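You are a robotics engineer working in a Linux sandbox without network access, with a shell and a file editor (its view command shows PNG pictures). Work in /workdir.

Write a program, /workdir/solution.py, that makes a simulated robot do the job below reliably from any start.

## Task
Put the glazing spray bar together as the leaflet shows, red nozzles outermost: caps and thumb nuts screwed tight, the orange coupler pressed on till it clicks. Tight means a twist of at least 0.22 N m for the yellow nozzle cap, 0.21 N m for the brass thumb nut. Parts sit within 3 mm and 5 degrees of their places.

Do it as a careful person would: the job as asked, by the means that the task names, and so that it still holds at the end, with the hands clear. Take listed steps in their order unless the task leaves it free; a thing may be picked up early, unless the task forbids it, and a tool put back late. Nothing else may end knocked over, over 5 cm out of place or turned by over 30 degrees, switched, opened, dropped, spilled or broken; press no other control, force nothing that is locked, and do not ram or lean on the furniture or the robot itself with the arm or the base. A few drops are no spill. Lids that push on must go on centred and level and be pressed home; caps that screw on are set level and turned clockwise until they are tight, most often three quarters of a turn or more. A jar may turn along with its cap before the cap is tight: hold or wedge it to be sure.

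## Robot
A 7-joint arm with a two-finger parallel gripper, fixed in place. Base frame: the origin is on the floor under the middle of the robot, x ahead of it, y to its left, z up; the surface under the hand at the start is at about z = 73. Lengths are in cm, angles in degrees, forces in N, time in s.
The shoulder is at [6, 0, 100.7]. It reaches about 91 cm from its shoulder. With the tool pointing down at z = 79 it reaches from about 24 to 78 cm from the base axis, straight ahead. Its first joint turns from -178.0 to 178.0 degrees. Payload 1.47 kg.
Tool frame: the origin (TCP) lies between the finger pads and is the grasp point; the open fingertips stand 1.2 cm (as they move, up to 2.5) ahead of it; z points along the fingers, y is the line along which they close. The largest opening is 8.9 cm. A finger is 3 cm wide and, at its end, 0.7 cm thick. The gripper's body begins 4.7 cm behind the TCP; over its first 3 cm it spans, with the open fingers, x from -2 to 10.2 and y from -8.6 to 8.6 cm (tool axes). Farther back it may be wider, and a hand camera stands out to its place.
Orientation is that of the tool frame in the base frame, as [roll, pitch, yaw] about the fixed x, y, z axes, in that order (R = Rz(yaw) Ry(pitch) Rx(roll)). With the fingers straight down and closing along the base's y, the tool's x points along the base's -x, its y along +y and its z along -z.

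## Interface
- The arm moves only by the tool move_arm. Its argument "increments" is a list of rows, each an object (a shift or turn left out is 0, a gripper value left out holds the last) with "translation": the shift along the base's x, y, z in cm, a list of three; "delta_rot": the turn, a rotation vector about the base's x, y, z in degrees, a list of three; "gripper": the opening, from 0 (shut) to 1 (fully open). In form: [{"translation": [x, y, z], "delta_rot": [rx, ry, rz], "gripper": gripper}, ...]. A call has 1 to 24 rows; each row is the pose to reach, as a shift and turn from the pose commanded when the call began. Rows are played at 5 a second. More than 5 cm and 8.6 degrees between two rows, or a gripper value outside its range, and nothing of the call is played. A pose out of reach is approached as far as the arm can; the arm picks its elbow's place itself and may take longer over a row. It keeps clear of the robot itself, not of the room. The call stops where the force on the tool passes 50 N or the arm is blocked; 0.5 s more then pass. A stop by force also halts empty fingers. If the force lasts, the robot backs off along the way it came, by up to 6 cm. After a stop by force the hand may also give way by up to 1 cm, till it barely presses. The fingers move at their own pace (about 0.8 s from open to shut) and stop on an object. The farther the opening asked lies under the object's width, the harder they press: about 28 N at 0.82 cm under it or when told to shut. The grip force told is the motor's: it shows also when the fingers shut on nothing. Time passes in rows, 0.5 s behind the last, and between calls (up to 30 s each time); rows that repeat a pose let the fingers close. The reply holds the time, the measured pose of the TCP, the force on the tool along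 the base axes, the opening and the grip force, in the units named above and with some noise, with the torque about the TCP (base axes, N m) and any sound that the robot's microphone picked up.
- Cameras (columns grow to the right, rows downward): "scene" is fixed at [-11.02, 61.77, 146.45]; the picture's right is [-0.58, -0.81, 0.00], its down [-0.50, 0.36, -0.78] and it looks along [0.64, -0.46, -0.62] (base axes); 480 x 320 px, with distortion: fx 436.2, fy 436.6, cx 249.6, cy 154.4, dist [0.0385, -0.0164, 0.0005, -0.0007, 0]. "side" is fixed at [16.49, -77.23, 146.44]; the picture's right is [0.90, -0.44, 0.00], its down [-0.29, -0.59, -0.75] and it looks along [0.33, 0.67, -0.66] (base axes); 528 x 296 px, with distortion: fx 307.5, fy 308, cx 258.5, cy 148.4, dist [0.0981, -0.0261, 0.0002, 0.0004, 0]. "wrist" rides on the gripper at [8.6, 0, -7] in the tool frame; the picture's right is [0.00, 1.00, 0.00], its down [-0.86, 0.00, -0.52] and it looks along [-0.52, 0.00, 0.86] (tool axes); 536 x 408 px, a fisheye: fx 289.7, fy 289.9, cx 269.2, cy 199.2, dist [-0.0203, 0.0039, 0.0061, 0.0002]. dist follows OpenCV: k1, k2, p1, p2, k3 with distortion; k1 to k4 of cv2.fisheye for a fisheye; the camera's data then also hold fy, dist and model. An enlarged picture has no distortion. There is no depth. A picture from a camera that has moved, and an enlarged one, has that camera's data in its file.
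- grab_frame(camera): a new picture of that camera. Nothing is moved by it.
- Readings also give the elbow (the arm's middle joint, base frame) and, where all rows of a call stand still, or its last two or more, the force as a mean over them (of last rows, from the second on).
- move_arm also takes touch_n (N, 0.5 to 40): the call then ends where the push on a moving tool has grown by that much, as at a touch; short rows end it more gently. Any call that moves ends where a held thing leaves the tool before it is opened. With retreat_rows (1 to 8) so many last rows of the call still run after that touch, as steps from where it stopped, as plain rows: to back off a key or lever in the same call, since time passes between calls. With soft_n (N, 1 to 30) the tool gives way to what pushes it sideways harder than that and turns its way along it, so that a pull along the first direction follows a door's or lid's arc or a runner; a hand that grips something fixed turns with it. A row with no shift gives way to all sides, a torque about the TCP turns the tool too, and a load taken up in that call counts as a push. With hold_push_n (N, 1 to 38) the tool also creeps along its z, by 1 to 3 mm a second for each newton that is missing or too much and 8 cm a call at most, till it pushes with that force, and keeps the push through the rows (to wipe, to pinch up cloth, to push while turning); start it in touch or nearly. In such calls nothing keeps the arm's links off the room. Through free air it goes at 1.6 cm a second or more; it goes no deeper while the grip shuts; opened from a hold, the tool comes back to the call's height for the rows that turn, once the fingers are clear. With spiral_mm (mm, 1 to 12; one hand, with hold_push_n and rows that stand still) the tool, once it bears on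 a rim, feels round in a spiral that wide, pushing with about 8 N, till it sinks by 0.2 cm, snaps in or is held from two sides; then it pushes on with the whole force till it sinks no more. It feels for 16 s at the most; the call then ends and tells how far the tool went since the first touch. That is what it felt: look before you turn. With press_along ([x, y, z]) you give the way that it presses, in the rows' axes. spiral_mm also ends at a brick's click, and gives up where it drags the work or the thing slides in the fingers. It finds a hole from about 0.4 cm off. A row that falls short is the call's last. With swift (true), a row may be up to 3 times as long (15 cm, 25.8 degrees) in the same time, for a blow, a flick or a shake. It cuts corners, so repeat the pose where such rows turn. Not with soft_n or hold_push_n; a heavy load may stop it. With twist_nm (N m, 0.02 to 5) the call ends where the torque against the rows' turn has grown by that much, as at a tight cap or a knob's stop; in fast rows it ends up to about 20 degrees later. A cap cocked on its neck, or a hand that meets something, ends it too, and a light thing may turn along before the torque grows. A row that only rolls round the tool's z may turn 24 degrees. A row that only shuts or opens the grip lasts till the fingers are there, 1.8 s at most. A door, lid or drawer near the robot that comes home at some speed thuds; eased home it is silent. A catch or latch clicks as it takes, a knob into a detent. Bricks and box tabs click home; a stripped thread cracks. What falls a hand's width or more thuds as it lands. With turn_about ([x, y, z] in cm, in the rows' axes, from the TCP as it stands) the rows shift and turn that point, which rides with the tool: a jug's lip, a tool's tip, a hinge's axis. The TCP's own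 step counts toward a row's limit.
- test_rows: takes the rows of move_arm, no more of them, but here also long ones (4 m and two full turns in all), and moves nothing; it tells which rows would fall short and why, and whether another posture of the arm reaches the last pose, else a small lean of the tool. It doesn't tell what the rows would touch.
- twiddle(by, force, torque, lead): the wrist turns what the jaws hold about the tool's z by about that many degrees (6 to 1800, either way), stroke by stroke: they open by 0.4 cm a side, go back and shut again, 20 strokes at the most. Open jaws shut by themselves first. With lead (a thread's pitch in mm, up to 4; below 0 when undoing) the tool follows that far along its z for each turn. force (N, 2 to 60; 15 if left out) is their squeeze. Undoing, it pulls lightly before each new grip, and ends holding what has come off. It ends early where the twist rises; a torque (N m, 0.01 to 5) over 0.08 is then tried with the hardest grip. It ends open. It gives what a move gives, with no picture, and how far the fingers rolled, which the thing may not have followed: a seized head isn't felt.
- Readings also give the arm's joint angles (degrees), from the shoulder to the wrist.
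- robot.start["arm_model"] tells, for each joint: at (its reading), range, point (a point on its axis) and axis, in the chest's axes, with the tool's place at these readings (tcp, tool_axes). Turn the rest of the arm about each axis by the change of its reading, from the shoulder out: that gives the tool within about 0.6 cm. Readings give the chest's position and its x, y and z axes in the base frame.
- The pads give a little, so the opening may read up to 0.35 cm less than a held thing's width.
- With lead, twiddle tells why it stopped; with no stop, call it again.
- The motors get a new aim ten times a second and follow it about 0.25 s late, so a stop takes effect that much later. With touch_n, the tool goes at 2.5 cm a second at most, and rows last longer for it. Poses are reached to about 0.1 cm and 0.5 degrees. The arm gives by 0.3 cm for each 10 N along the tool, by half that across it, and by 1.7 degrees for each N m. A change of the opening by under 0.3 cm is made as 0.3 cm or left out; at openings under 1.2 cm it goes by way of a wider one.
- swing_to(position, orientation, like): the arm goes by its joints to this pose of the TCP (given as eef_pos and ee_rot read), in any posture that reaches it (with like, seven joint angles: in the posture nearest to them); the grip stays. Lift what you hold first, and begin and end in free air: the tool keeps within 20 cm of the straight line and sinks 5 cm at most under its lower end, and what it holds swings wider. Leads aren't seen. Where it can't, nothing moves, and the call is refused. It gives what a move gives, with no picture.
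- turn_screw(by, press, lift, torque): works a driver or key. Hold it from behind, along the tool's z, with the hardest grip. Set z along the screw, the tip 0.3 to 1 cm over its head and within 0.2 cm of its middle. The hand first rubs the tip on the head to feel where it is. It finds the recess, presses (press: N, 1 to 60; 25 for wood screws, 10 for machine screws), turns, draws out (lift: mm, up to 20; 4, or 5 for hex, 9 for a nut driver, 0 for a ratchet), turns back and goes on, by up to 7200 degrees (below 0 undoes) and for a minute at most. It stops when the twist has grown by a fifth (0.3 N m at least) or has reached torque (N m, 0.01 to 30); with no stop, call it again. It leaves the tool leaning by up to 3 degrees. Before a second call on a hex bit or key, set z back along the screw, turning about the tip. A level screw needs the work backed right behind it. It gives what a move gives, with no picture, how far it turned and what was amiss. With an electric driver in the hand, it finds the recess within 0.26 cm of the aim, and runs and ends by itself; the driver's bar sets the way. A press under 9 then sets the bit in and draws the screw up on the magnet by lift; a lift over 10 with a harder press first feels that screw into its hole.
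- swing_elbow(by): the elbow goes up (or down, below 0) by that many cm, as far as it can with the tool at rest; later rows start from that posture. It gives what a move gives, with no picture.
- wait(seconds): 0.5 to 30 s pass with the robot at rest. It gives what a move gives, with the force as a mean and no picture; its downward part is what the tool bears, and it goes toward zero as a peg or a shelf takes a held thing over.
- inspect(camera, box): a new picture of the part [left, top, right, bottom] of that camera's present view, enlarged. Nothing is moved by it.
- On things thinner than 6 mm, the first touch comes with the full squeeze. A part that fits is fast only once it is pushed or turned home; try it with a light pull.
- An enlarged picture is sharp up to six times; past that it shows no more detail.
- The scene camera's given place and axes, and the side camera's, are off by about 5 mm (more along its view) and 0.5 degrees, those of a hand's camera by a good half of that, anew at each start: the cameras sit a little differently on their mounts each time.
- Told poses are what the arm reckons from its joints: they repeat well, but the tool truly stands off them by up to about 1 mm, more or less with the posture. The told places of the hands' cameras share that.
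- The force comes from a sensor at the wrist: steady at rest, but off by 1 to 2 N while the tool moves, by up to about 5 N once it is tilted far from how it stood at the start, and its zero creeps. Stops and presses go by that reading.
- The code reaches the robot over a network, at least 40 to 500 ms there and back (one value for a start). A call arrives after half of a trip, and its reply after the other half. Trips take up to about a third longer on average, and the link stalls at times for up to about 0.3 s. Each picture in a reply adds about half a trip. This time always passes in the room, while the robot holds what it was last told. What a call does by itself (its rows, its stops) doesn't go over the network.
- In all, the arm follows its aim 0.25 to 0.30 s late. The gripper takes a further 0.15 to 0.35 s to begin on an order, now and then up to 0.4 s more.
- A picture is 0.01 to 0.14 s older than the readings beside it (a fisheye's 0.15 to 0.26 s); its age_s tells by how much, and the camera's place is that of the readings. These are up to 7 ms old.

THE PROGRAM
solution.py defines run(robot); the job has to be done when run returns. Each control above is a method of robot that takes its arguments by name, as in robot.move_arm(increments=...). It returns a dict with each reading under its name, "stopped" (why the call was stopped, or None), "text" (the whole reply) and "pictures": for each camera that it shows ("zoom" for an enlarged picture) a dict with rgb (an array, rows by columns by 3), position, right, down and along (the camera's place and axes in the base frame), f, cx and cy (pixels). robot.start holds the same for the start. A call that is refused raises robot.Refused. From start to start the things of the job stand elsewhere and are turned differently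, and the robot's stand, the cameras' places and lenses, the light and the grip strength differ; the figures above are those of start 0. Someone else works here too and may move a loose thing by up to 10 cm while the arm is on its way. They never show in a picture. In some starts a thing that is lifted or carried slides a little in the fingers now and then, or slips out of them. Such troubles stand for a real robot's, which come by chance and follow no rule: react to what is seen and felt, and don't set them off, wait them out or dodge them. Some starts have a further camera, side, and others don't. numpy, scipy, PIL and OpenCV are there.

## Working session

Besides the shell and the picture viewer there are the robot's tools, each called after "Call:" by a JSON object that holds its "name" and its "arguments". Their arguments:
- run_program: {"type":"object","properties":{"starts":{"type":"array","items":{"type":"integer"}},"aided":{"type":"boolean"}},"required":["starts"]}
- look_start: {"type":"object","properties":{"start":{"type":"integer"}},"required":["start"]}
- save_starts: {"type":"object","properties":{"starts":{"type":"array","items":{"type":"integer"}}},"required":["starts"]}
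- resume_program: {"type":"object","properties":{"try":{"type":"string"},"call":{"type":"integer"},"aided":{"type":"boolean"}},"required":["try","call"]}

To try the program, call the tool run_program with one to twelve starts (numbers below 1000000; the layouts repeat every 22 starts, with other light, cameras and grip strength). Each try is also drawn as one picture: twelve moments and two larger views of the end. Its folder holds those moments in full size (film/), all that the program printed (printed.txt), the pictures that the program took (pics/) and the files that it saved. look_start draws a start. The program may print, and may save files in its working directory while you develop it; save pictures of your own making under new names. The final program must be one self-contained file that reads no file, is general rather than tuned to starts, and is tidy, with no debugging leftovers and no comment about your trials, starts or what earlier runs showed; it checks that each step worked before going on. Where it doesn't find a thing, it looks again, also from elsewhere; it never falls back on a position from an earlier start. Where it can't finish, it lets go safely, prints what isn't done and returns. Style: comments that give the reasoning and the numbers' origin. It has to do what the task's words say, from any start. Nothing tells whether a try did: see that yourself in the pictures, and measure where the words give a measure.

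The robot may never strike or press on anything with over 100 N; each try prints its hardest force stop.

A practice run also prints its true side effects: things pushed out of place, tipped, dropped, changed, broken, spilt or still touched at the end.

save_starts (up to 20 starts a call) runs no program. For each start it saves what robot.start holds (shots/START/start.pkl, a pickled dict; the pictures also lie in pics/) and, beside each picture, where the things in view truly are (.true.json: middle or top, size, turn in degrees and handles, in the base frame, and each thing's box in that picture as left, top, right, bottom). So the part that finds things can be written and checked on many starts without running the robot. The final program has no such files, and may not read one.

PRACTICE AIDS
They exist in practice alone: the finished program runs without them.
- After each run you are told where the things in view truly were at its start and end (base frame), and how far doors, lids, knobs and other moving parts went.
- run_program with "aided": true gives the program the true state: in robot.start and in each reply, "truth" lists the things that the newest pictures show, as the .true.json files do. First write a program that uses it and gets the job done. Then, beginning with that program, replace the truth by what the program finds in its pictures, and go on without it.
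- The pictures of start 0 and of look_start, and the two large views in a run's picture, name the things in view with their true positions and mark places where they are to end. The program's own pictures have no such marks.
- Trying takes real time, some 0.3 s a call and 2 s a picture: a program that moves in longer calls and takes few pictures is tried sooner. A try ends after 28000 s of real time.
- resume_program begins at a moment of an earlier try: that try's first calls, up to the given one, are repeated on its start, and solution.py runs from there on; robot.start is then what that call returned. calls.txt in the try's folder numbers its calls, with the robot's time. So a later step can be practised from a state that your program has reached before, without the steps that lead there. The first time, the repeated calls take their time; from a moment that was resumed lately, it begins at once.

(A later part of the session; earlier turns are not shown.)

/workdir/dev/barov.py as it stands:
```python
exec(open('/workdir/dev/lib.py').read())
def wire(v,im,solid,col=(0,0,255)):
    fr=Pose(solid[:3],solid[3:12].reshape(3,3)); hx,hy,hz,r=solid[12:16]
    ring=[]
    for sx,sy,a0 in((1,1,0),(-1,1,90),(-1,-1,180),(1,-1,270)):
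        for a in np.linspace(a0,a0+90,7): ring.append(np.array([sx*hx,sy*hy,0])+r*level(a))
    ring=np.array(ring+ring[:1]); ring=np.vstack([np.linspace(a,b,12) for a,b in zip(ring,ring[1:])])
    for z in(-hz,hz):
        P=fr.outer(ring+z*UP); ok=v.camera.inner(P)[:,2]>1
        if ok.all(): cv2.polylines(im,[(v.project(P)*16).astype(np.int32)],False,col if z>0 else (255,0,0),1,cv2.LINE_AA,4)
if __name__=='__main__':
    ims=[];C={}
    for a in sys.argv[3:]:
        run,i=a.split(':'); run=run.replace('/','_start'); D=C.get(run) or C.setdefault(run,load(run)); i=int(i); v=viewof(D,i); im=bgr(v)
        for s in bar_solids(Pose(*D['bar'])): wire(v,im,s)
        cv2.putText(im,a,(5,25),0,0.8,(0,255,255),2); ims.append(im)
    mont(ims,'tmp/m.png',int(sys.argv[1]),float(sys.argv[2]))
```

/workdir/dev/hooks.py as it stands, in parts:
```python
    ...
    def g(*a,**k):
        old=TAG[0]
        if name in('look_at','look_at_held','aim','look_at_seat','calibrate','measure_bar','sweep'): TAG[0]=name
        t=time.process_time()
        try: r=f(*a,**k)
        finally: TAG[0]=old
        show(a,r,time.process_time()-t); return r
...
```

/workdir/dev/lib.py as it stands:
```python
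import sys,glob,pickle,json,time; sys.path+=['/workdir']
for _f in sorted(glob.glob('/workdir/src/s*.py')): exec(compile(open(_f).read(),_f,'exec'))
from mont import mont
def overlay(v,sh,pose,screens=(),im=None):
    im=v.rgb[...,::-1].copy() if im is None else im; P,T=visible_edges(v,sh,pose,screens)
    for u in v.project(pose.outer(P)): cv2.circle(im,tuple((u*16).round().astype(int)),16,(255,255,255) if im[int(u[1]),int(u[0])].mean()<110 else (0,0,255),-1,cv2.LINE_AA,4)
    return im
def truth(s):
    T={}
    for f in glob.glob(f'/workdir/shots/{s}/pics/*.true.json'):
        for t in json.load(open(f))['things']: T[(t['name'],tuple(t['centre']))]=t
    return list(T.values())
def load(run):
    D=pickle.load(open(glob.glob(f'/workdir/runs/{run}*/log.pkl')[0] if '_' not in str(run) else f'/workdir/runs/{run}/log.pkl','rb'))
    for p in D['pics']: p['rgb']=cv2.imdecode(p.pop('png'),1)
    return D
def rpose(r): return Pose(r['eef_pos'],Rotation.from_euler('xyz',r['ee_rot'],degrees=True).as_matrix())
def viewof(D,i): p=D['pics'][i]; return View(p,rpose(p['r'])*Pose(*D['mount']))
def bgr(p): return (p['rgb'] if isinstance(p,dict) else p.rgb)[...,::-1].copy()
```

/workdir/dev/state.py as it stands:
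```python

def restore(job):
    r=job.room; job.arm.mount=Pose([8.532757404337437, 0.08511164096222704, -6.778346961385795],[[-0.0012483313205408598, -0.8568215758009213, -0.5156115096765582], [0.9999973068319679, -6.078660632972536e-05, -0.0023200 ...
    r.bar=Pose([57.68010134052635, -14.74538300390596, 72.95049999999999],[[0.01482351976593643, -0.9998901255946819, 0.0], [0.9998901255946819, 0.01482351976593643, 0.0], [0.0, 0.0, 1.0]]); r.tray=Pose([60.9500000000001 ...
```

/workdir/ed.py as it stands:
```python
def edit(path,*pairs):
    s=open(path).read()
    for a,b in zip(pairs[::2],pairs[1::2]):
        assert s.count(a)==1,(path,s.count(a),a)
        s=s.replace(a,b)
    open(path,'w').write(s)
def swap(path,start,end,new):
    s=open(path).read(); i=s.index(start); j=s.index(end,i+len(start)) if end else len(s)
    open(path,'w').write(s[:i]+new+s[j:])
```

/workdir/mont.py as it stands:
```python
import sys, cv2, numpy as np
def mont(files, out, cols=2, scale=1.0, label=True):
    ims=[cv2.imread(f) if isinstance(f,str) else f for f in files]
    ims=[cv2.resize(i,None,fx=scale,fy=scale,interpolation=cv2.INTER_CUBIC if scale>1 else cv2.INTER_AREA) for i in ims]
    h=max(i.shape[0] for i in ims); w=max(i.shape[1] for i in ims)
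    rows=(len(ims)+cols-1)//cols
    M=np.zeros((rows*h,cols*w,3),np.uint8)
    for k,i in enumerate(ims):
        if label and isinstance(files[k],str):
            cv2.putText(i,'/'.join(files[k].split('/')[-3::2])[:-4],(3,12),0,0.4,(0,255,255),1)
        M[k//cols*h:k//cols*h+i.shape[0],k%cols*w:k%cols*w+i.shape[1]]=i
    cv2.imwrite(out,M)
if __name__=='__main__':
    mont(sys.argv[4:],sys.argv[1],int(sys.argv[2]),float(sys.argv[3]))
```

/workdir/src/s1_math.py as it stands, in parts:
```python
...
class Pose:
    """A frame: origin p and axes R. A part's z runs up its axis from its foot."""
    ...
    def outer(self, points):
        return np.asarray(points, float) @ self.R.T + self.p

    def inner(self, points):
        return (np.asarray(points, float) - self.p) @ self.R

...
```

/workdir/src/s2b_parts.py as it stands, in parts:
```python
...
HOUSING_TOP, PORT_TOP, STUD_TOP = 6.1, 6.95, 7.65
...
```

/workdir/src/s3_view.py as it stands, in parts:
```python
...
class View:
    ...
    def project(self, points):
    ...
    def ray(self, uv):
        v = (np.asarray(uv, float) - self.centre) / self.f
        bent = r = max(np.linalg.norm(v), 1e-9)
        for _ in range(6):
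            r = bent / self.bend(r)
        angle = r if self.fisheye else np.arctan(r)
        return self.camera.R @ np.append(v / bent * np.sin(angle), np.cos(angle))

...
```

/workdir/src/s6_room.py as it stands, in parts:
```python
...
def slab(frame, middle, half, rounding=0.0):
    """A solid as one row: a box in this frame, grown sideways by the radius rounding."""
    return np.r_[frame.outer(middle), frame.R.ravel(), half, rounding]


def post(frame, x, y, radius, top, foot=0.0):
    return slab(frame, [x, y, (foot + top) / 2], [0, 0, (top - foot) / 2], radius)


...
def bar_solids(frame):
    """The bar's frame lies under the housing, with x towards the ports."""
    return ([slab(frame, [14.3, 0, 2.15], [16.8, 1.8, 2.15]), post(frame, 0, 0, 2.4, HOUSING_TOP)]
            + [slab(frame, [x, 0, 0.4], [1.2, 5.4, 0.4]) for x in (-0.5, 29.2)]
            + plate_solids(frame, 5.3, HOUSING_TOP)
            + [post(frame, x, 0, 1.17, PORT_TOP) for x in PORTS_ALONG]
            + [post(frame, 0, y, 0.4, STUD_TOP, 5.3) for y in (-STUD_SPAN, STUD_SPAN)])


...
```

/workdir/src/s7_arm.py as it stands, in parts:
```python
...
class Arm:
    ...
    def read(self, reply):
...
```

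Call:
{"name": "run_program", "arguments": {"starts": [3]}}

```text
start 3: the program ran to its end; ended at 150 s after 112 calls; force stops 0; side effects: none; picture: runs/020_start3/film.png
truly, at the start (base frame, cm): steel spray bar middle [37.7, 38.7, 76.8], turned -45.0 degrees; blue strainer middle [4.3, 59.7, 74.3], turned -139.0 degrees; red nozzle middle [-3.6, 68.7, 74.0], turned 107.0 degrees; blue strainer middle [29.2, 70.7, 74.3], turned -100.0 degrees; green nozzle middle [25.0, 73.7, 74.2], turned -96.0 degrees; blue strainer middle [55.8, 39.3, 74.3], turned -77.0 degrees; green nozzle middle [4.4, 50.8, 74.2], turned 96.0 degrees; blue strainer middle [13.2, 35.8, 74.3], turned 18.0 degrees; red nozzle middle [6.7, 54.1, 74.0], turned -30.0 degrees; white filter middle [58.4, 30.6, 74.7], turned -16.0 degrees; filter cover middle [47.0, 14.1, 74.7], turned -23.0 degrees; yellow nozzle cap middle [1.5, 63.9, 74.4], turned -136.0 degrees; yellow nozzle cap middle [14.6, 45.4, 74.4], turned 34.0 degrees; yellow nozzle cap middle [16.7, 79.9, 74.4], turned 7.0 degrees; yellow nozzle cap middle [21.6, 26.6, 74.4], turned -96.0 degrees; brass thumb nut middle [69.5, 26.7, 73.9], turned 77.0 degrees
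truly, at the end (base frame, cm): steel spray bar middle [37.7, 38.7, 76.8], turned -45.0 degrees; blue strainer middle [4.3, 59.7, 74.3], turned -139.0 degrees; red nozzle middle [-3.6, 68.7, 74.0], turned 107.0 degrees; blue strainer middle [29.2, 70.7, 74.3], turned -100.0 degrees; green nozzle middle [25.0, 73.7, 74.2], turned -96.0 degrees; blue strainer middle [55.8, 39.3, 74.3], turned -77.0 degrees; green nozzle middle [4.4, 50.8, 74.2], turned 96.0 degrees; blue strainer middle [13.2, 35.8, 74.3], turned 18.0 degrees; red nozzle middle [6.7, 54.1, 74.0], turned -30.0 degrees; white filter middle [58.4, 30.6, 74.7], turned -16.0 degrees; filter cover middle [47.0, 14.1, 74.7], turned -23.0 degrees; yellow nozzle cap middle [1.5, 63.9, 74.4], turned -136.0 degrees; yellow nozzle cap middle [14.6, 45.4, 74.4], turned 34.0 degrees; yellow nozzle cap middle [16.7, 79.9, 74.4], turned 7.0 degrees; yellow nozzle cap middle [21.6, 26.6, 74.4], turned -96.0 degrees; brass thumb nut middle [69.5, 26.7, 73.9], turned 77.0 degrees
```

```bash
cd /workdir && grep SIDE runs/020_start3/log.txt; python3 dev/barov.py 3 1.0 $(grep SIDE runs/020_start3/log.txt | awk '{print "020/3:"$NF}' | head -9)
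```

```text
SIDE (0, 0, 3) 90 20
SIDE (0, 0, 3) -90 21
SIDE (0, 0, 3) 180 22
SIDE (0, 0, 3) 135 23
SIDE (0, 0, 3) -135 24
SIDE (0, 0, 3) 45 25
SIDE (0, 0, 3) -45 26
SIDE (29, 0, 2) 90 27
SIDE (29, 0, 2) -90 28
SIDE (29, 0, 2) 0 29
SIDE (29, 0, 2) 45 30
SIDE (29, 0, 2) -45 31
SIDE (15, 0, 3) 90 32
SIDE (15, 0, 3) -90 33
```

View /workdir/tmp/m.png

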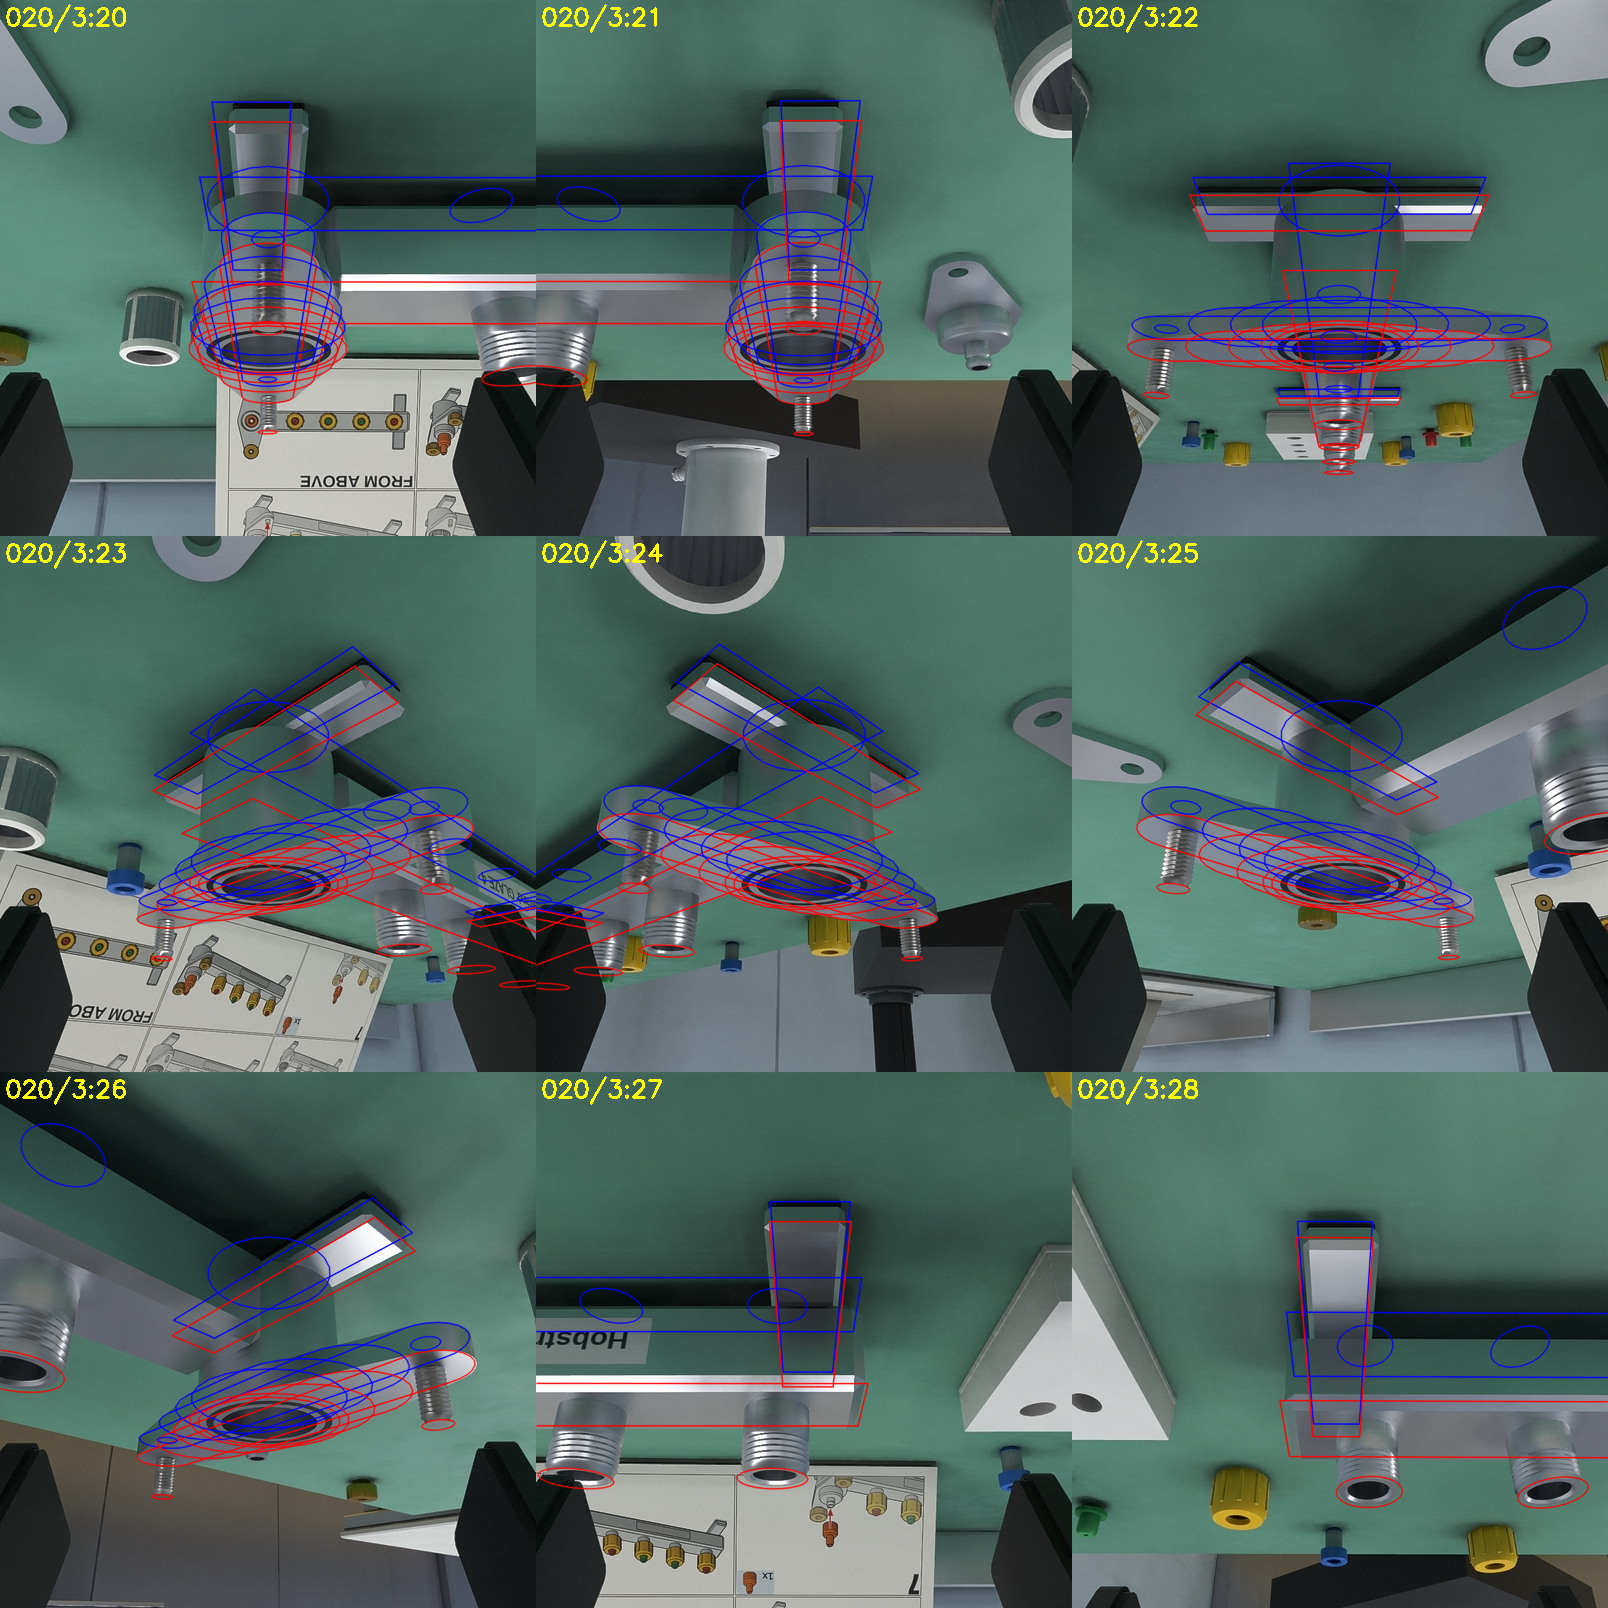

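```bash
cd /workdir && cat > tmp/a.py <<'EOF'
exec(open('dev/lib.py').read())
D=load('020_start3'); B=Pose(*D['bar'])
def prof(i,x,rows):
    v=viewof(D,i); col=int(v.project(B.outer([x,0,3]))[0]); g=v.rgb[:,col-3:col+4].astype(float).mean((1,2)); d=np.abs(np.diff(cv2.GaussianBlur(g[:,None],(0,0),0.8)[:,0]))
    pk=[r for r in range(*rows) if d[r]>2.0 and d[r]>=d[r-1] and d[r]>d[r+1]]
    c=B.inner(v.camera.p); print('pic',i,'cam',c.round(1))
    for r in pk:
        w=B.R.T@v.ray([col,r+.5]); s=np.sign(c[1]); print('  row',r,'step',round(d[r],1),'z at y=',{y:round(c[2]+w[2]*(y*s-c[1])/w[1],2) for y in(1.8,1.7,1.4,-1.4,-1.7)})
prof(20,4.5,(150,340)); prof(32,11.7,(150,340)); prof(33,18.2,(150,340))
ims=[cv2.rotate(bgr(viewof(D,i)),cv2.ROTATE_180) for i in(29,32)]
mont(ims,'tmp/m.png',2,1.0)
EOF
python3 tmp/a.py
```

```text
pic 20 cam [-0.  16.9 12. ]
  row 182 step 4.2 z at y= {1.8: np.float64(0.25), 1.7: np.float64(0.17), 1.4: np.float64(-0.06), -1.4: np.float64(-2.23), -1.7: np.float64(-2.46)}
  row 205 step 11.6 z at y= {1.8: np.float64(1.27), 1.7: np.float64(1.2), 1.4: np.float64(0.98), -1.4: np.float64(-1.0), -1.7: np.float64(-1.21)}
  row 208 step 11.6 z at y= {1.8: np.float64(1.4), 1.7: np.float64(1.33), 1.4: np.float64(1.12), -1.4: np.float64(-0.84), -1.7: np.float64(-1.05)}
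  row 273 step 72.3 z at y= {1.8: np.float64(4.0), 1.7: np.float64(3.95), 1.4: np.float64(3.79), -1.4: np.float64(2.31), -1.7: np.float64(2.16)}
  row 290 step 53.7 z at y= {1.8: np.float64(4.63), 1.7: np.float64(4.58), 1.4: np.float64(4.43), -1.4: np.float64(3.07), -1.7: np.float64(2.93)}
  row 326 step 10.1 z at y= {1.8: np.float64(5.89), 1.7: np.float64(5.85), 1.4: np.float64(5.73), -1.4: np.float64(4.6), -1.7: np.float64(4.48)}
pic 32 cam [15.1 19.  14. ]
  row 180 step 6.8 z at y= {1.8: np.float64(0.14), 1.7: np.float64(0.06), 1.4: np.float64(-0.19), -1.4: np.float64(-2.44), -1.7: np.float64(-2.68)}
  row 206 step 16.8 z at y= {1.8: np.float64(1.27), 1.7: np.float64(1.2), 1.4: np.float64(0.98), -1.4: np.float64(-1.09), -1.7: np.float64(-1.32)}
  row 208 step 14.7 z at y= {1.8: np.float64(1.36), 1.7: np.float64(1.28), 1.4: np.float64(1.06), -1.4: np.float64(-0.99), -1.7: np.float64(-1.21)}
  row 274 step 74.1 z at y= {1.8: np.float64(4.0), 1.7: np.float64(3.94), 1.4: np.float64(3.77), -1.4: np.float64(2.14), -1.7: np.float64(1.97)}
  row 291 step 49.9 z at y= {1.8: np.float64(4.63), 1.7: np.float64(4.58), 1.4: np.float64(4.42), -1.4: np.float64(2.89), -1.7: np.float64(2.73)}
  row 332 step 11.3 z at y= {1.8: np.float64(6.09), 1.7: np.float64(6.04), 1.4: np.float64(5.91), -1.4: np.float64(4.62), -1.7: np.float64(4.48)}
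pic 33 cam [ 15.  -17.   12.1]
  row 152 step 2.5 z at y= {1.8: np.float64(-1.07), 1.7: np.float64(-1.16), 1.4: np.float64(-1.41), -1.4: np.float64(-3.83), -1.7: np.float64(-4.09)}
  row 178 step 2.6 z at y= {1.8: np.float64(0.14), 1.7: np.float64(0.06), 1.4: np.float64(-0.17), -1.4: np.float64(-2.37), -1.7: np.float64(-2.6)}
  row 204 step 13.8 z at y= {1.8: np.float64(1.28), 1.7: np.float64(1.21), 1.4: np.float64(1.0), -1.4: np.float64(-0.99), -1.7: np.float64(-1.2)}
  row 207 step 15.8 z at y= {1.8: np.float64(1.41), 1.7: np.float64(1.34), 1.4: np.float64(1.13), -1.4: np.float64(-0.83), -1.7: np.float64(-1.04)}
  row 273 step 3.5 z at y= {1.8: np.float64(4.03), 1.7: np.float64(3.98), 1.4: np.float64(3.82), -1.4: np.float64(2.34), -1.7: np.float64(2.19)}
  row 289 step 5.0 z at y= {1.8: np.float64(4.62), 1.7: np.float64(4.57), 1.4: np.float64(4.42), -1.4: np.float64(3.05), -1.7: np.float64(2.91)}
  row 326 step 2.7 z at y= {1.8: np.float64(5.9), 1.7: np.float64(5.86), 1.4: np.float64(5.74), -1.4: np.float64(4.61), -1.7: np.float64(4.49)}
```

View /workdir/tmp/m.png

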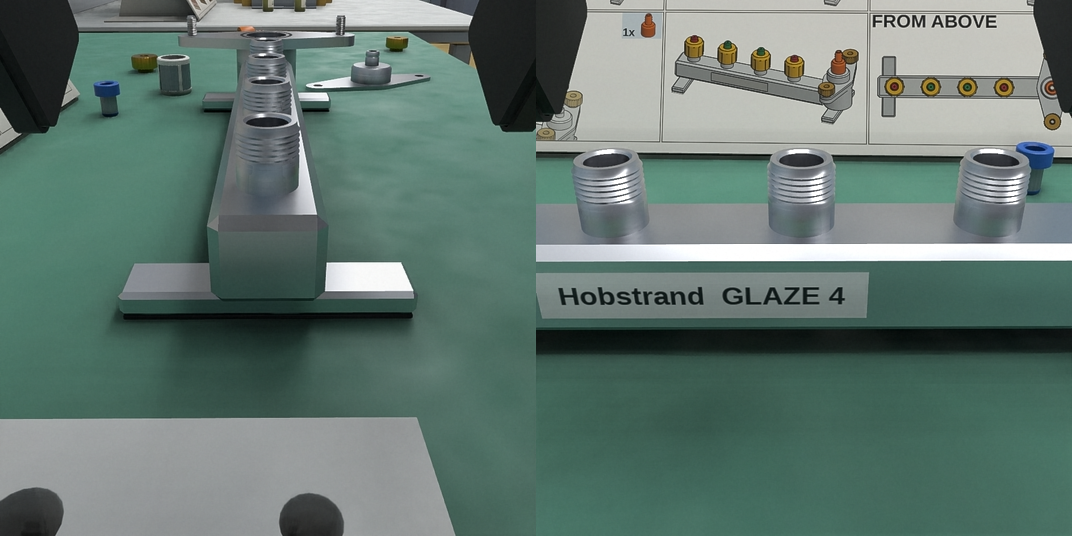

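```bash
cd /workdir && python3 - <<'EOF'
from ed import *
edit('src/s6_room.py','''    return ([slab(frame, [14.3, 0, 2.15], [16.8, 1.8, 2.15]), post(frame, 0, 0, 2.4, HOUSING_TOP)]
            + [slab(frame, [x, 0, 0.4], [1.2, 5.4, 0.4]) for x in (-0.5, 29.2)]''','''    return ([slab(frame, [15.4, 0, 2.25], [15.4, 1.8, 2.25]), post(frame, 0, 0, 2.45, HOUSING_TOP)]
            + [slab(frame, [x, 0, 0.62], [1.15, 5.4, 0.62]) for x in (0.0, 29.07)]''')
EOF
cat dev/edge.py; for s in 5 8; do echo == $s; grep -n "SURVEY\|TESTDROP\|examine white\|GAVE\|fit measure" runs/019_start$s/log.txt | sed 's/tray.*leaflet[^]]*]//' | cut -c1-210 | head -16; done
```

```text
exec(open('/workdir/dev/lib.py').read())
for s in [int(x) for x in sys.argv[1:]]:
    D=load(f'017_start{s}'); room=Room(D['shoulder']); room.table=Pose(*D['table']); room.table_half=D['half']; room.tone=D['tone']
    room.bar=Pose(*D['bar']); room.tray=Pose(*D['tray']); room.leaflet=Pose(*D['leaflet'])
    sights=[(viewof(D,i),rpose(D['pics'][i]['r'])) for i in range(8)]
    room.tone=table_tone([v for v,_ in sights])
    on=room.on_table; ch=Chart(room,sights,room.low_solids(),room.leaflet)
    room.on_table=lambda p,m=0:on(p,0)
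    S=ch.spots()
    print(s,'inside',[round(float(m),2) for m,k,p in S if on(p,2.5)])
    print('   edge',[(round(float(m),2),k.colour[:3],np.round(room.table_half-abs(room.table.inner(p)[:2]),1).min().item(),round(float(p[2]-room.z),1)) for m,k,p in S if not on(p,2.5)][:14])
== 5
17:SURVEY bar [48.90 -18.55 73.00 t0.0 y90]  19 gre(51,-45) blu(65,28) blu(58,33) blu(30,32) yel(28,24) blu(37,8) gre(56,15) ora(31,-9) yel(31,-0) yel(37,24) yel(35,35) red(37,44) yel(45,-33) yel(47,-27) red(37
55:SURVEY bar [48.99 -18.51 73.03 t0.0 y90]  19 gre(51,-45) blu(65,28) blu(59,33) yel(28,24) blu(30,32) gre(56,15) ora(31,-9) yel(30,-0) blu(36,8) yel(35,35) yel(37,24) red(37,44) yel(47,-27) yel(46,-33) red(37
58: fit measure_bar housing d [-0.03, -0.02, 0.04] tilt 0.1 m 0.793 pic 18
61: fit measure_bar port d [0.04, 0.0, -0.07] tilt 0.1 m 0.807 pic 19
66: examine white filter [28.60 -29.40 73.03 t0.0 y0] -> white filter [28.66 -29.54 72.97 t0.1 y0] m 0.858 pic 20 0.1s
74:TESTDROP white filter [-0.79, 2.24, 16.48]
95:SURVEY bar [48.96 -18.52 73.03 t0.0 y90]  21 gre(51,-45) yel(30,-0) blu(65,28) yel(28,24) blu(30,32) blu(59,33) ora(31,-9) blu(37,8) yel(35,35) gre(56,15) yel(37,24) gre(35,17) yel(45,-33) red(36,-1) red(37,
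98: fit measure_bar housing d [0.0, 0.03, 0.02] tilt 0.0 m 0.731 pic 29
101: fit measure_bar port d [-0.03, 0.01, -0.07] tilt 0.1 m 0.827 pic 30
108: examine white filter [83.20 8.75 73.03 t0.0 y0] -> white filter [81.44 7.21 74.54 t89.2 y-3] m 0.227 pic 31 0.5s
127:SURVEY bar [48.96 -18.49 73.03 t0.0 y90]  18 gre(51,-46) blu(65,28) blu(59,33) blu(37,8) gre(56,15) ora(31,-9) yel(35,35) red(37,44) yel(30,-0) yel(37,24) yel(28,24) blu(30,32) red(37,-1) gre(35,17) yel(46,
130: fit measure_bar housing d [-0.0, -0.02, -0.02] tilt 0.3 m 0.782 pic 40
133: fit measure_bar port d [-0.02, -0.02, -0.09] tilt 0.0 m 0.908 pic 41
138: examine white filter [24.40 -0.00 73.03 t0.0 y0] -> white filter [24.59 -1.69 74.46 t90.6 y-61] m 0.192 pic 42 0.5s
159:SURVEY bar [48.96 -18.50 73.03 t0.0 y90]  17 gre(51,-45) blu(65,28) blu(59,33) blu(30,32) yel(28,24) yel(31,-0) gre(56,15) ora(31,-9) yel(35,35) blu(37,8) red(37,44) yel(37,24) red(37,-1) yel(46,-33) yel(47
162: fit measure_bar housing d [-1.54, -0.89, -0.02] tilt 0.1 m 0.321 pic 51
== 8
17:SURVEY bar [64.47 3.84 73.00 t0.0 y174]  18 gre(53,-11) yel(68,33) yel(65,19) yel(60,27) blu(74,36) ora(35,-21) blu(44,36) yel(44,50) blu(55,18) gre(39,58) blu(36,34) red(59,56) red(33,59) yel(68,-23) yel(59
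55:SURVEY bar [64.62 3.93 73.08 t0.0 y174]  18 gre(53,-11) yel(68,33) yel(65,19) yel(60,27) blu(74,36) yel(44,50) ora(35,-21) blu(44,36) blu(55,18) blu(36,34) gre(39,57) red(34,59) red(59,56) yel(69,-23) yel(59
58: fit measure_bar housing d [-0.0, -0.01, 0.04] tilt 0.2 m 0.81 pic 18
61: fit measure_bar port d [-0.02, -0.02, -0.08] tilt 0.2 m 0.832 pic 19
66: examine white filter [55.10 -22.70 73.08 t0.0 y0] -> white filter [55.11 -22.59 72.98 t0.5 y0] m 0.79 pic 20 0.1s
74:TESTDROP white filter [2.93, 12.02, 17.24]
95:SURVEY bar [64.62 3.92 73.08 t0.0 y174]  21 gre(53,-12) yel(68,33) blu(74,36) yel(61,27) blu(36,34) blu(55,18) yel(65,19) yel(44,50) gre(40,57) blu(44,36) ora(35,-21) red(59,56) red(34,59) red(34,57) yel(59,
98: fit measure_bar housing d [0.0, 0.02, 0.04] tilt 0.1 m 0.823 pic 29
101: fit measure_bar port d [-0.02, -0.04, -0.07] tilt 0.1 m 0.844 pic 30
106: examine white filter [68.75 9.15 73.08 t0.0 y0] -> white filter [68.20 7.29 74.62 t90.0 y-39] m 0.683 pic 31 0.5s
111: examine white filter [49.15 -52.45 73.08 t0.0 y0] -> white filter [49.76 -54.44 73.12 t0.3 y-0] m 0.06 pic 32 0.5s
132:SURVEY bar [64.62 3.94 73.08 t0.0 y174]  17 gre(53,-11) yel(60,27) yel(65,19) yel(68,33) blu(56,18) blu(44,36) gre(40,58) ora(35,-21) blu(74,36) blu(36,34) yel(44,50) red(34,59) red(59,56) yel(68,-23) yel(5
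135: fit measure_bar housing d [0.01, -0.0, 0.04] tilt 0.2 m 0.811 pic 41
138: fit measure_bar port d [0.0, -0.01, -0.07] tilt 0.3 m 0.823 pic 42
159:SURVEY bar [64.63 3.94 73.08 t0.0 y174]  17 gre(53,-12) yel(68,33) yel(60,27) yel(65,19) blu(74,36) yel(44,50) blu(55,18) ora(35,-21) blu(44,36) blu(36,34) gre(39,57) red(34,59) red(59,56) yel(69,-23) yel(5
162: fit measure_bar housing d [-0.01, 0.02, -0.01] tilt 0.1 m 0.894 pic 51
```

```bash
cd /workdir && cat > dev/crop.py <<'EOF'
exec(open('/workdir/dev/lib.py').read())
# crop.py run/start x y half pics...  (bar frame)
run=sys.argv[1].replace('/','_start'); D=load(run); B=Pose(*D['bar']); c=B.outer([float(sys.argv[2]),float(sys.argv[3]),2]); h=int(sys.argv[4]); ims=[]
for i in sys.argv[5:]:
    v=viewof(D,int(i)); im=bgr(v)
    if v.fisheye: u=v.project(c); im=cv2.getRectSubPix(im,(2*h,2*h),(float(u[0]),float(u[1])))
    im=cv2.resize(im,(300,300),interpolation=cv2.INTER_CUBIC); cv2.putText(im,i,(5,25),0,0.8,(0,255,255),2); ims.append(im)
mont(ims,'tmp/m.png',5,1.0)
EOF
python3 dev/crop.py 019/5 0 0 70 21 22 23 24 25 26 27 28 29 51; cp tmp/m.png tmp/m1.png;  python3 dev/crop.py 019/8 0 -3 70 21 22 23 24 25 26 27 28 29 31; python3 -c "
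import cv2,numpy as np
cv2.imwrite('tmp/m.png',np.vstack([cv2.imread('tmp/m1.png'),cv2.imread('tmp/m.png')]))"
```

```text
(no output)
```

View /workdir/tmp/m.png

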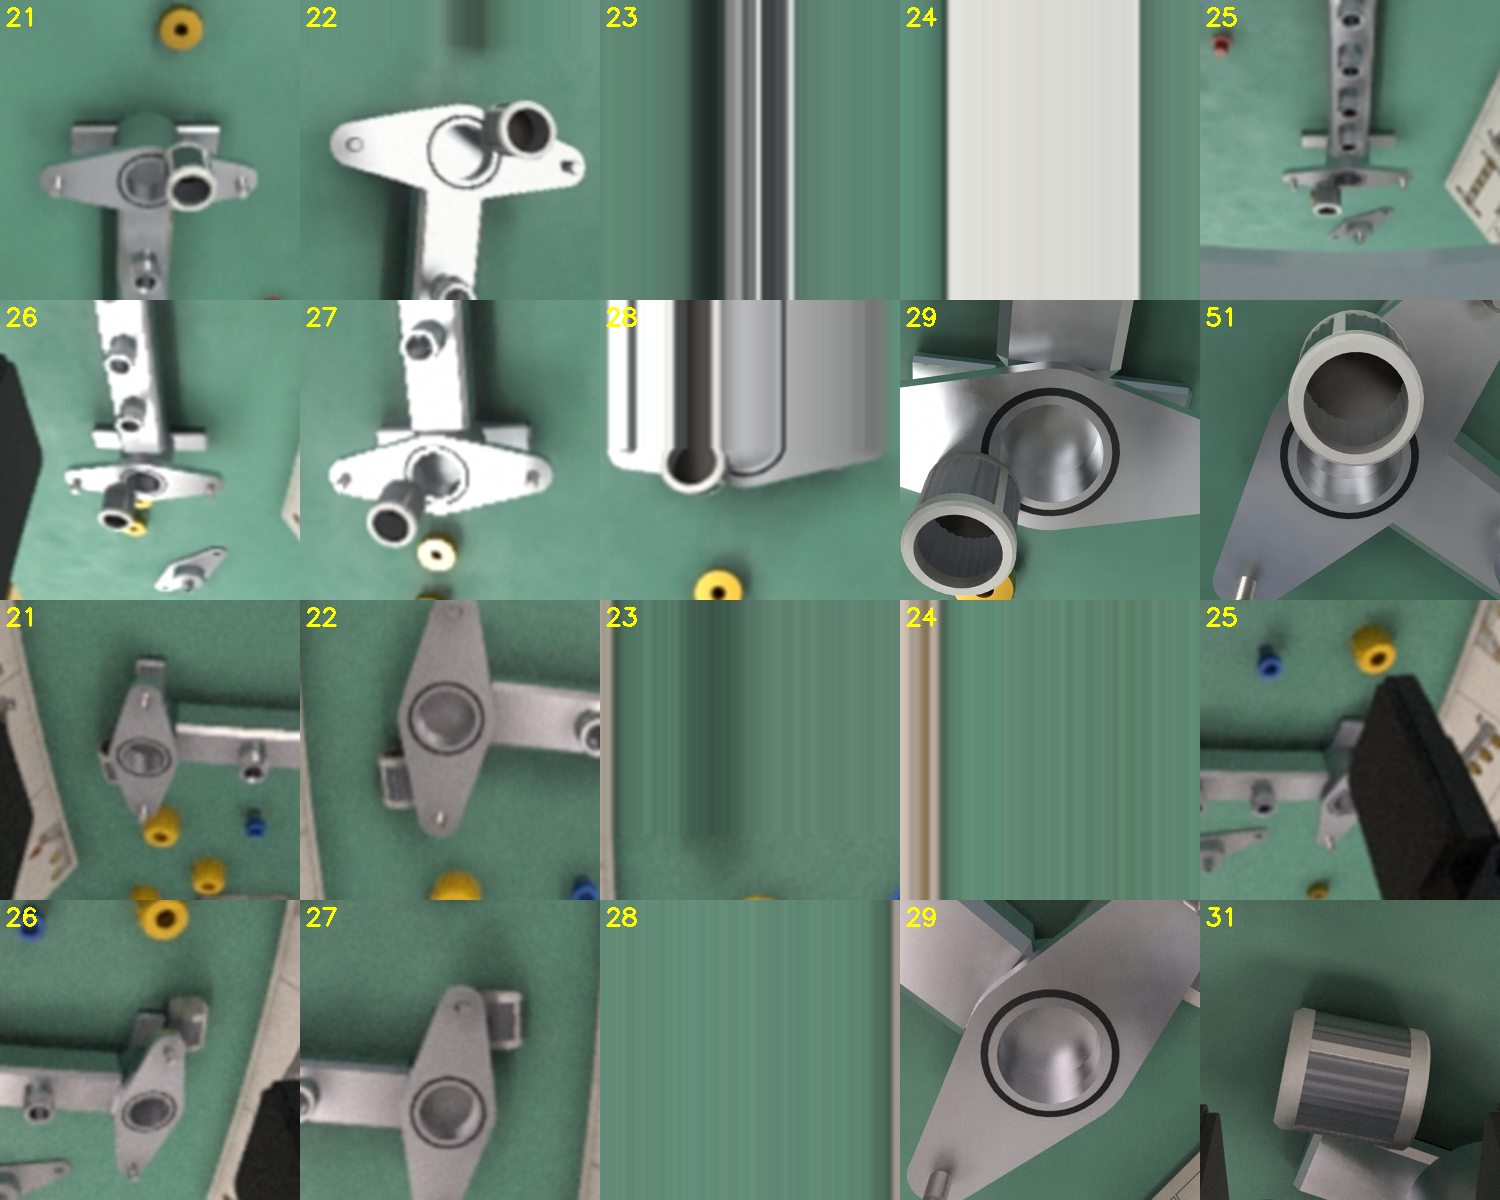

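```bash
cd /workdir && grep "examine yellow\|examine brass\|TESTDROP yel\|^bar\|SURVEY" runs/019_start5/log.txt | sed 's/tray.*leaflet[^]]*]//' | cut -c1-170 | tail -52 | head -30; echo; grep -n "noway" runs/019_start0/log.txt | head -3; n=$(grep -n "noway" runs/019_start0/log.txt | head -1 | cut -d: -f1); sed -n "$((n-16)),$((n+6))p" runs/019_start0/log.txt | cut -c1-200
```

```text
 examine yellow cap [33.40 27.03 73.04 t0.3 y100] -> yellow cap [33.30 27.05 72.99 t0.4 y100] m 0.803 pic 333 0.1s
 examine yellow cap [45.40 -33.25 73.03 t0.0 y0] -> brass nut [45.59 -33.27 73.07 t0.1 y0] m 0.903 pic 338 0.1s
 examine yellow cap [46.80 -27.30 73.03 t0.0 y0] -> brass nut [46.99 -27.47 73.06 t0.0 y-0] m 0.867 pic 339 0.1s
 examine yellow cap [24.40 -54.95 73.03 t0.0 y0] -> brass nut [22.54 -57.67 74.52 t89.7 y-5] m 0.064 pic 340 0.6s
SURVEY bar [48.97 -18.51 73.03 t0.0 y90]  11 gre(51,-46) ora(31,-9) yel(46,-33) yel(47,-27) yel(45,-15) gre(46,-22) gre(52,2) gre(51,-2) gre(52,6) gre(52,-7) gre(24,-0)
bar [48.96 -18.50 73.03 t0.0 y90]
 examine yellow cap [45.75 -33.25 73.03 t0.0 y0] -> brass nut [45.58 -33.37 73.03 t0.2 y0] m 0.847 pic 351 0.1s
 examine yellow cap [47.15 -27.30 73.03 t0.0 y0] -> brass nut [46.98 -27.59 73.03 t0.1 y0] m 0.842 pic 352 0.1s
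 examine yellow cap [44.70 -14.70 73.03 t0.0 y0] -> brass nut [43.48 -15.27 74.41 t89.9 y-77] m 0.701 pic 353 0.5s
SURVEY bar [48.96 -18.50 73.03 t0.0 y90]  10 gre(51,-45) ora(31,-9) yel(47,-28) yel(46,-33) yel(28,-70) yel(45,-15) gre(24,5) gre(72,-70) gre(45,-23) gre(50,1)
bar [48.95 -18.51 73.03 t0.0 y90]
 examine yellow cap [47.15 -27.65 73.03 t0.0 y0] -> brass nut [46.94 -27.51 73.05 t0.1 y-0] m 0.868 pic 364 0.1s
 examine yellow cap [45.75 -33.25 73.03 t0.0 y0] -> brass nut [45.54 -33.25 73.08 t0.1 y0] m 0.876 pic 365 0.1s
 examine yellow cap [28.25 -70.00 73.03 t0.0 y0] -> brass nut [28.02 -67.24 73.69 t58.1 y-98] m 0.194 pic 366 0.5s
SURVEY bar [48.95 -18.51 73.03 t0.0 y90]  11 gre(51,-45) ora(31,-9) yel(45,-33) yel(47,-27) gre(42,-70) gre(45,-22) yel(45,-15) red(46,-12) red(47,-8) gre(93,-66) gre(91,
bar [49.00 -18.48 73.03 t0.0 y90]
 examine yellow cap [45.40 -33.25 73.03 t0.0 y0] -> brass nut [45.52 -33.41 73.05 t0.2 y0] m 0.838 pic 377 0.1s
 examine yellow cap [46.80 -27.30 73.03 t0.0 y0] -> brass nut [46.96 -27.62 73.03 t0.1 y0] m 0.836 pic 378 0.1s
 examine yellow cap [44.70 -14.70 73.03 t0.0 y0] -> yellow cap [46.37 -15.67 74.82 t90.1 y82] m 0.831 pic 379 0.6s
SURVEY bar [49.00 -18.48 73.03 t0.0 y90]  12 gre(51,-46) ora(31,-9) yel(46,-33) yel(47,-28) yel(45,-15) yel(24,-69) gre(46,-22) red(52,-10) gre(51,2) gre(52,6) gre(51,-6)
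bar [48.98 -18.49 73.03 t0.0 y90]
 examine yellow cap [45.75 -33.25 73.03 t0.0 y0] -> brass nut [45.59 -33.24 73.06 t0.2 y-0] m 0.894 pic 390 0.1s
 examine yellow cap [46.80 -27.65 73.03 t0.0 y0] -> brass nut [46.96 -27.50 73.06 t0.0 y0] m 0.874 pic 391 0.1s
 examine yellow cap [45.05 -15.05 73.03 t0.0 y0] -> brass nut [45.06 -15.90 74.59 t86.1 y108] m 0.302 pic 392 0.5s
SURVEY bar [48.98 -18.49 73.03 t0.0 y90]  10 gre(51,-45) ora(31,-9) yel(47,-28) yel(46,-33) gre(24,5) gre(45,-23) gre(94,-66) gre(50,1) yel(45,-15) yel(30,-70)
bar [48.96 -18.48 73.03 t0.0 y90]
 examine yellow cap [47.15 -27.65 73.03 t0.0 y0] -> brass nut [46.95 -27.50 73.05 t0.0 y-0] m 0.879 pic 403 0.1s
 examine yellow cap [45.75 -33.25 73.03 t0.0 y0] -> brass nut [45.51 -33.28 73.07 t0.2 y0] m 0.854 pic 404 0.1s
 examine yellow cap [29.65 -70.00 73.03 t0.0 y0] -> brass nut [30.87 -67.11 73.68 t54.4 y-90] m 0.195 pic 405 0.6s
SURVEY bar [48.96 -18.48 73.03 t0.0 y90]  14 gre(51,-45) ora(31,-9) yel(45,-33) yel(47,-27) yel(35,-70) gre(68,-70) gre(45,-22) red(47,-12) red(47,-8) gre(94,-66) gre(92,

712: noway the arm refused a move
721: noway no free way for the arm
724: noway no free way for the arm
 examine green nozzle [38.90 6.45 72.99 t0.0 y0] -> green nozzle [38.36 5.46 74.14 t106.1 y-123] m 0.717 pic 177 0.5s
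   #717 swing_to  [39.63, 7.23, 81.37] w 2.36 gf 0.0 F [0.4, 0.5, 0.1] Tz 0.0
   #718 move_arm  [39.62, 7.22, 81.37] w 3.08 gf 0.0 F [0.3, 0.3, 0.2] Tz 0.0
   #720 pic 178
 examine green nozzle [38.36 5.46 74.14 t106.1 y-123] -> green nozzle [38.40 5.40 74.17 t105.9 y-123] m 0.723 pic 178 0.1s
   #721 move_arm {'touch_n': 4} [39.46, 7.14, 79.7] w 3.08 gf 0.0 F [0.2, 0.6, -0.1] Tz 0.0
   #722 move_arm {'touch_n': 3} [39.52, 7.04, 75.83] w 3.08 gf 0.1 F [0.4, 0.4, 0.1] Tz 0.01
   #723 move_arm  [39.51, 7.04, 75.84] w 2.04 gf 28.0 F [0.4, 0.4, 0.4] Tz 0.01
   #724 move_arm {'touch_n': 6} [39.51, 6.99, 76.88] w 2.04 gf 27.6 F [0.2, 0.7, 0.0] Tz -0.01
   #725 move_arm {'touch_n': 6} [39.48, 6.9, 80.88] w 2.04 gf 27.8 F [0.5, 0.4, 0.0] Tz 0.0
 grabbed green nozzle hold [-1.85, -0.0, 1.81] tool [39.47 6.98 75.88 t176.0 y56] after -58.869 drop 0.038 w 2.04
   #727 pic 179
 held True [-1.82, -0.01, 1.85] axis [0.98, 0.0, 0.2] m 0.38 pic 179
 put_down [41.65 16.45 75.85 t121.1 y20] 0.1s
   #728 swing_to  [39.32, 6.8, 95.03] w 2.0 gf 28.0 F [0.3, 0.6, 0.1] Tz 0.0
   REFUSED swing_to it found no way there; nothing moved
 noway the arm refused a move
   #729 swing_to  [46.14, 12.05, 86.96] w 2.0 gf 27.6 F [0.1, 0.5, 0.1] Tz -0.02
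   #730 swing_to  [48.24, 15.42, 81.23] w 2.0 gf 27.9 F [-0.1, 0.6, -0.1] Tz -0.05
   #731 swing_to  [46.49, 16.68, 78.84] w 2.0 gf 28.0 F [0.3, 0.6, -0.1] Tz -0.07
   #732 swing_to  [41.58, 16.38, 80.35] w 2.0 gf 28.0 F [-0.1, 0.6, -0.2] Tz -0.07
   #733 move_arm {'touch_n': 3} [41.7, 16.51, 77.31] w 2.0 gf 27.8 F [0.1, 0.7, -0.3] Tz -0.08
   #734 move_arm {'touch_n': 2} [41.62, 16.47, 76.2] w 2.0 gf 27.9 F [0.2, 0.6, -0.1] Tz -0.08 STOP stopped in row 8: the force on the tool changed by as much as was asked; the commanded pose now lies
```

```bash
cd /workdir && sed -n "719,730p" runs/019_start0/log.txt | cut -c1-200; grep "^bar\|SURVEY" runs/019_start0/log.txt | tail -2 | cut -c1-400; cat dev/cover.py | head -30; cat dev/mkstate.py
```

```text
   #735 move_arm  [41.63, 16.47, 76.21] w 3.08 gf 0.1 F [0.2, 0.4, 0.7] Tz -0.06
   #736 move_arm {'touch_n': 8} [39.23, 15.61, 80.24] w 3.08 gf 0.0 F [0.1, 0.5, -0.3] Tz -0.06
 noway no free way for the arm
SETBACK no green nozzle was found that could be picked up
   #737 move_arm {'touch_n': 8} [36.85, 14.7, 84.31] w 3.08 gf 0.0 F [0.2, 0.5, -0.1] Tz -0.06
 noway no free way for the arm
   #738 move_arm {'touch_n': 8} [35.65, 14.3, 86.45] w 3.08 gf 0.0 F [0.1, 0.7, -0.1] Tz -0.09
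 noway no free way for the arm
   #739 move_arm {'touch_n': 8} [35.52, 14.38, 86.6] w 3.08 gf 0.0 F [0.1, 0.6, -0.3] Tz -0.07
 noway no free way for the arm
   #740 move_arm {'touch_n': 8} [35.61, 14.43, 86.77] w 3.08 gf 0.0 F [0.3, 0.7, -0.1] Tz -0.07
 noway no free way for the arm
SURVEY bar [57.69 -14.77 72.99 t0.0 y89] tray [60.95 32.70 72.99 t0.0 y90] leaflet [77.75 -9.30 72.99 t0.0 y4] 17 gre(48,-25) yel(82,18) ora(50,-49) ora(50,-46) gre(39,6) red(65,48) yel(46,38) red(71,17) yel(59,-49) yel(46,7) yel(47,27) yel(71,-5) gre(39,17) yel(59,-46) gre(104,-29) gre(77,-62) blu(39,14)
bar [57.69 -14.77 72.99 t0.0 y89]
exec(open('/workdir/dev/lib.py').read())
from multiprocessing import Pool
start=pickle.load(open('/workdir/shots/0/start.pkl','rb'))
class Rb: pass
rb=Rb(); rb.start=start
job=Job(rb); room=job.room; room.table=flat([70,0,73.0]); room.table_half=np.array([50,65.]); room.bar=flat([45,-40,73.0],0)
def one(a):
    kind,tilt,d,yaw=a; kind=[FILTER,STRAINER,RED,GREEN,CAP,COVER,NUT,COUPLER][kind]
    axes=turn(UP*yaw)@turn([0,tilt,0]); foot=np.array([6+d,0,0])-axes[:,2]*kind.height/2; foot[2]=73+kind.foot_height(tilt)
    part=Part(kind,Pose(foot,axes)); room.loose=[part]
    g=job.planner.gaining_grasp(part)
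    if g: return 'G'
    g=job.planner.fetching_grasp(part)
    return 'f' if g else '.'
if __name__=='__main__':
    ds=[int(x) for x in sys.argv[1].split(',')]; yaws=range(0,181,30)
    print(ds)
    with Pool() as P:
        for k,kind in enumerate([FILTER,STRAINER,RED,GREEN,CAP,COVER,NUT,COUPLER]):
            for tilt in kind.rests:
                ys=[0] if tilt in(0,180) and kind is not COVER else yaws
                R=P.map(one,[(k,tilt,d,y) for d in ds for y in ys])
                print(f'{kind.name:15s}{tilt:4d}',' '.join(''.join(R[i*len(ys):(i+1)*len(ys)]).ljust(7) for i in range(len(ds))),flush=True)
import sys,pickle,glob,numpy as np
D=pickle.load(open(glob.glob(f'/workdir/runs/{sys.argv[1]}*/log.pkl')[0],'rb'))
P=lambda p:'None' if p is None else f'Pose({p[0].tolist()},{p[1].tolist()})'
open('/workdir/dev/state.py','w').write(f'''
def restore(job):
    r=job.room; job.arm.mount={P(D['mount'])}; r.tone=np.array({D['tone'].tolist()},np.float32); r.table={P(D['table'])}; r.table_half=np.array({D['half'].tolist()})
    r.bar={P(D['bar'])}; r.tray={P(D['tray'])}; r.leaflet={P(D['leaflet'])}; job.calibrated=True
''')
```

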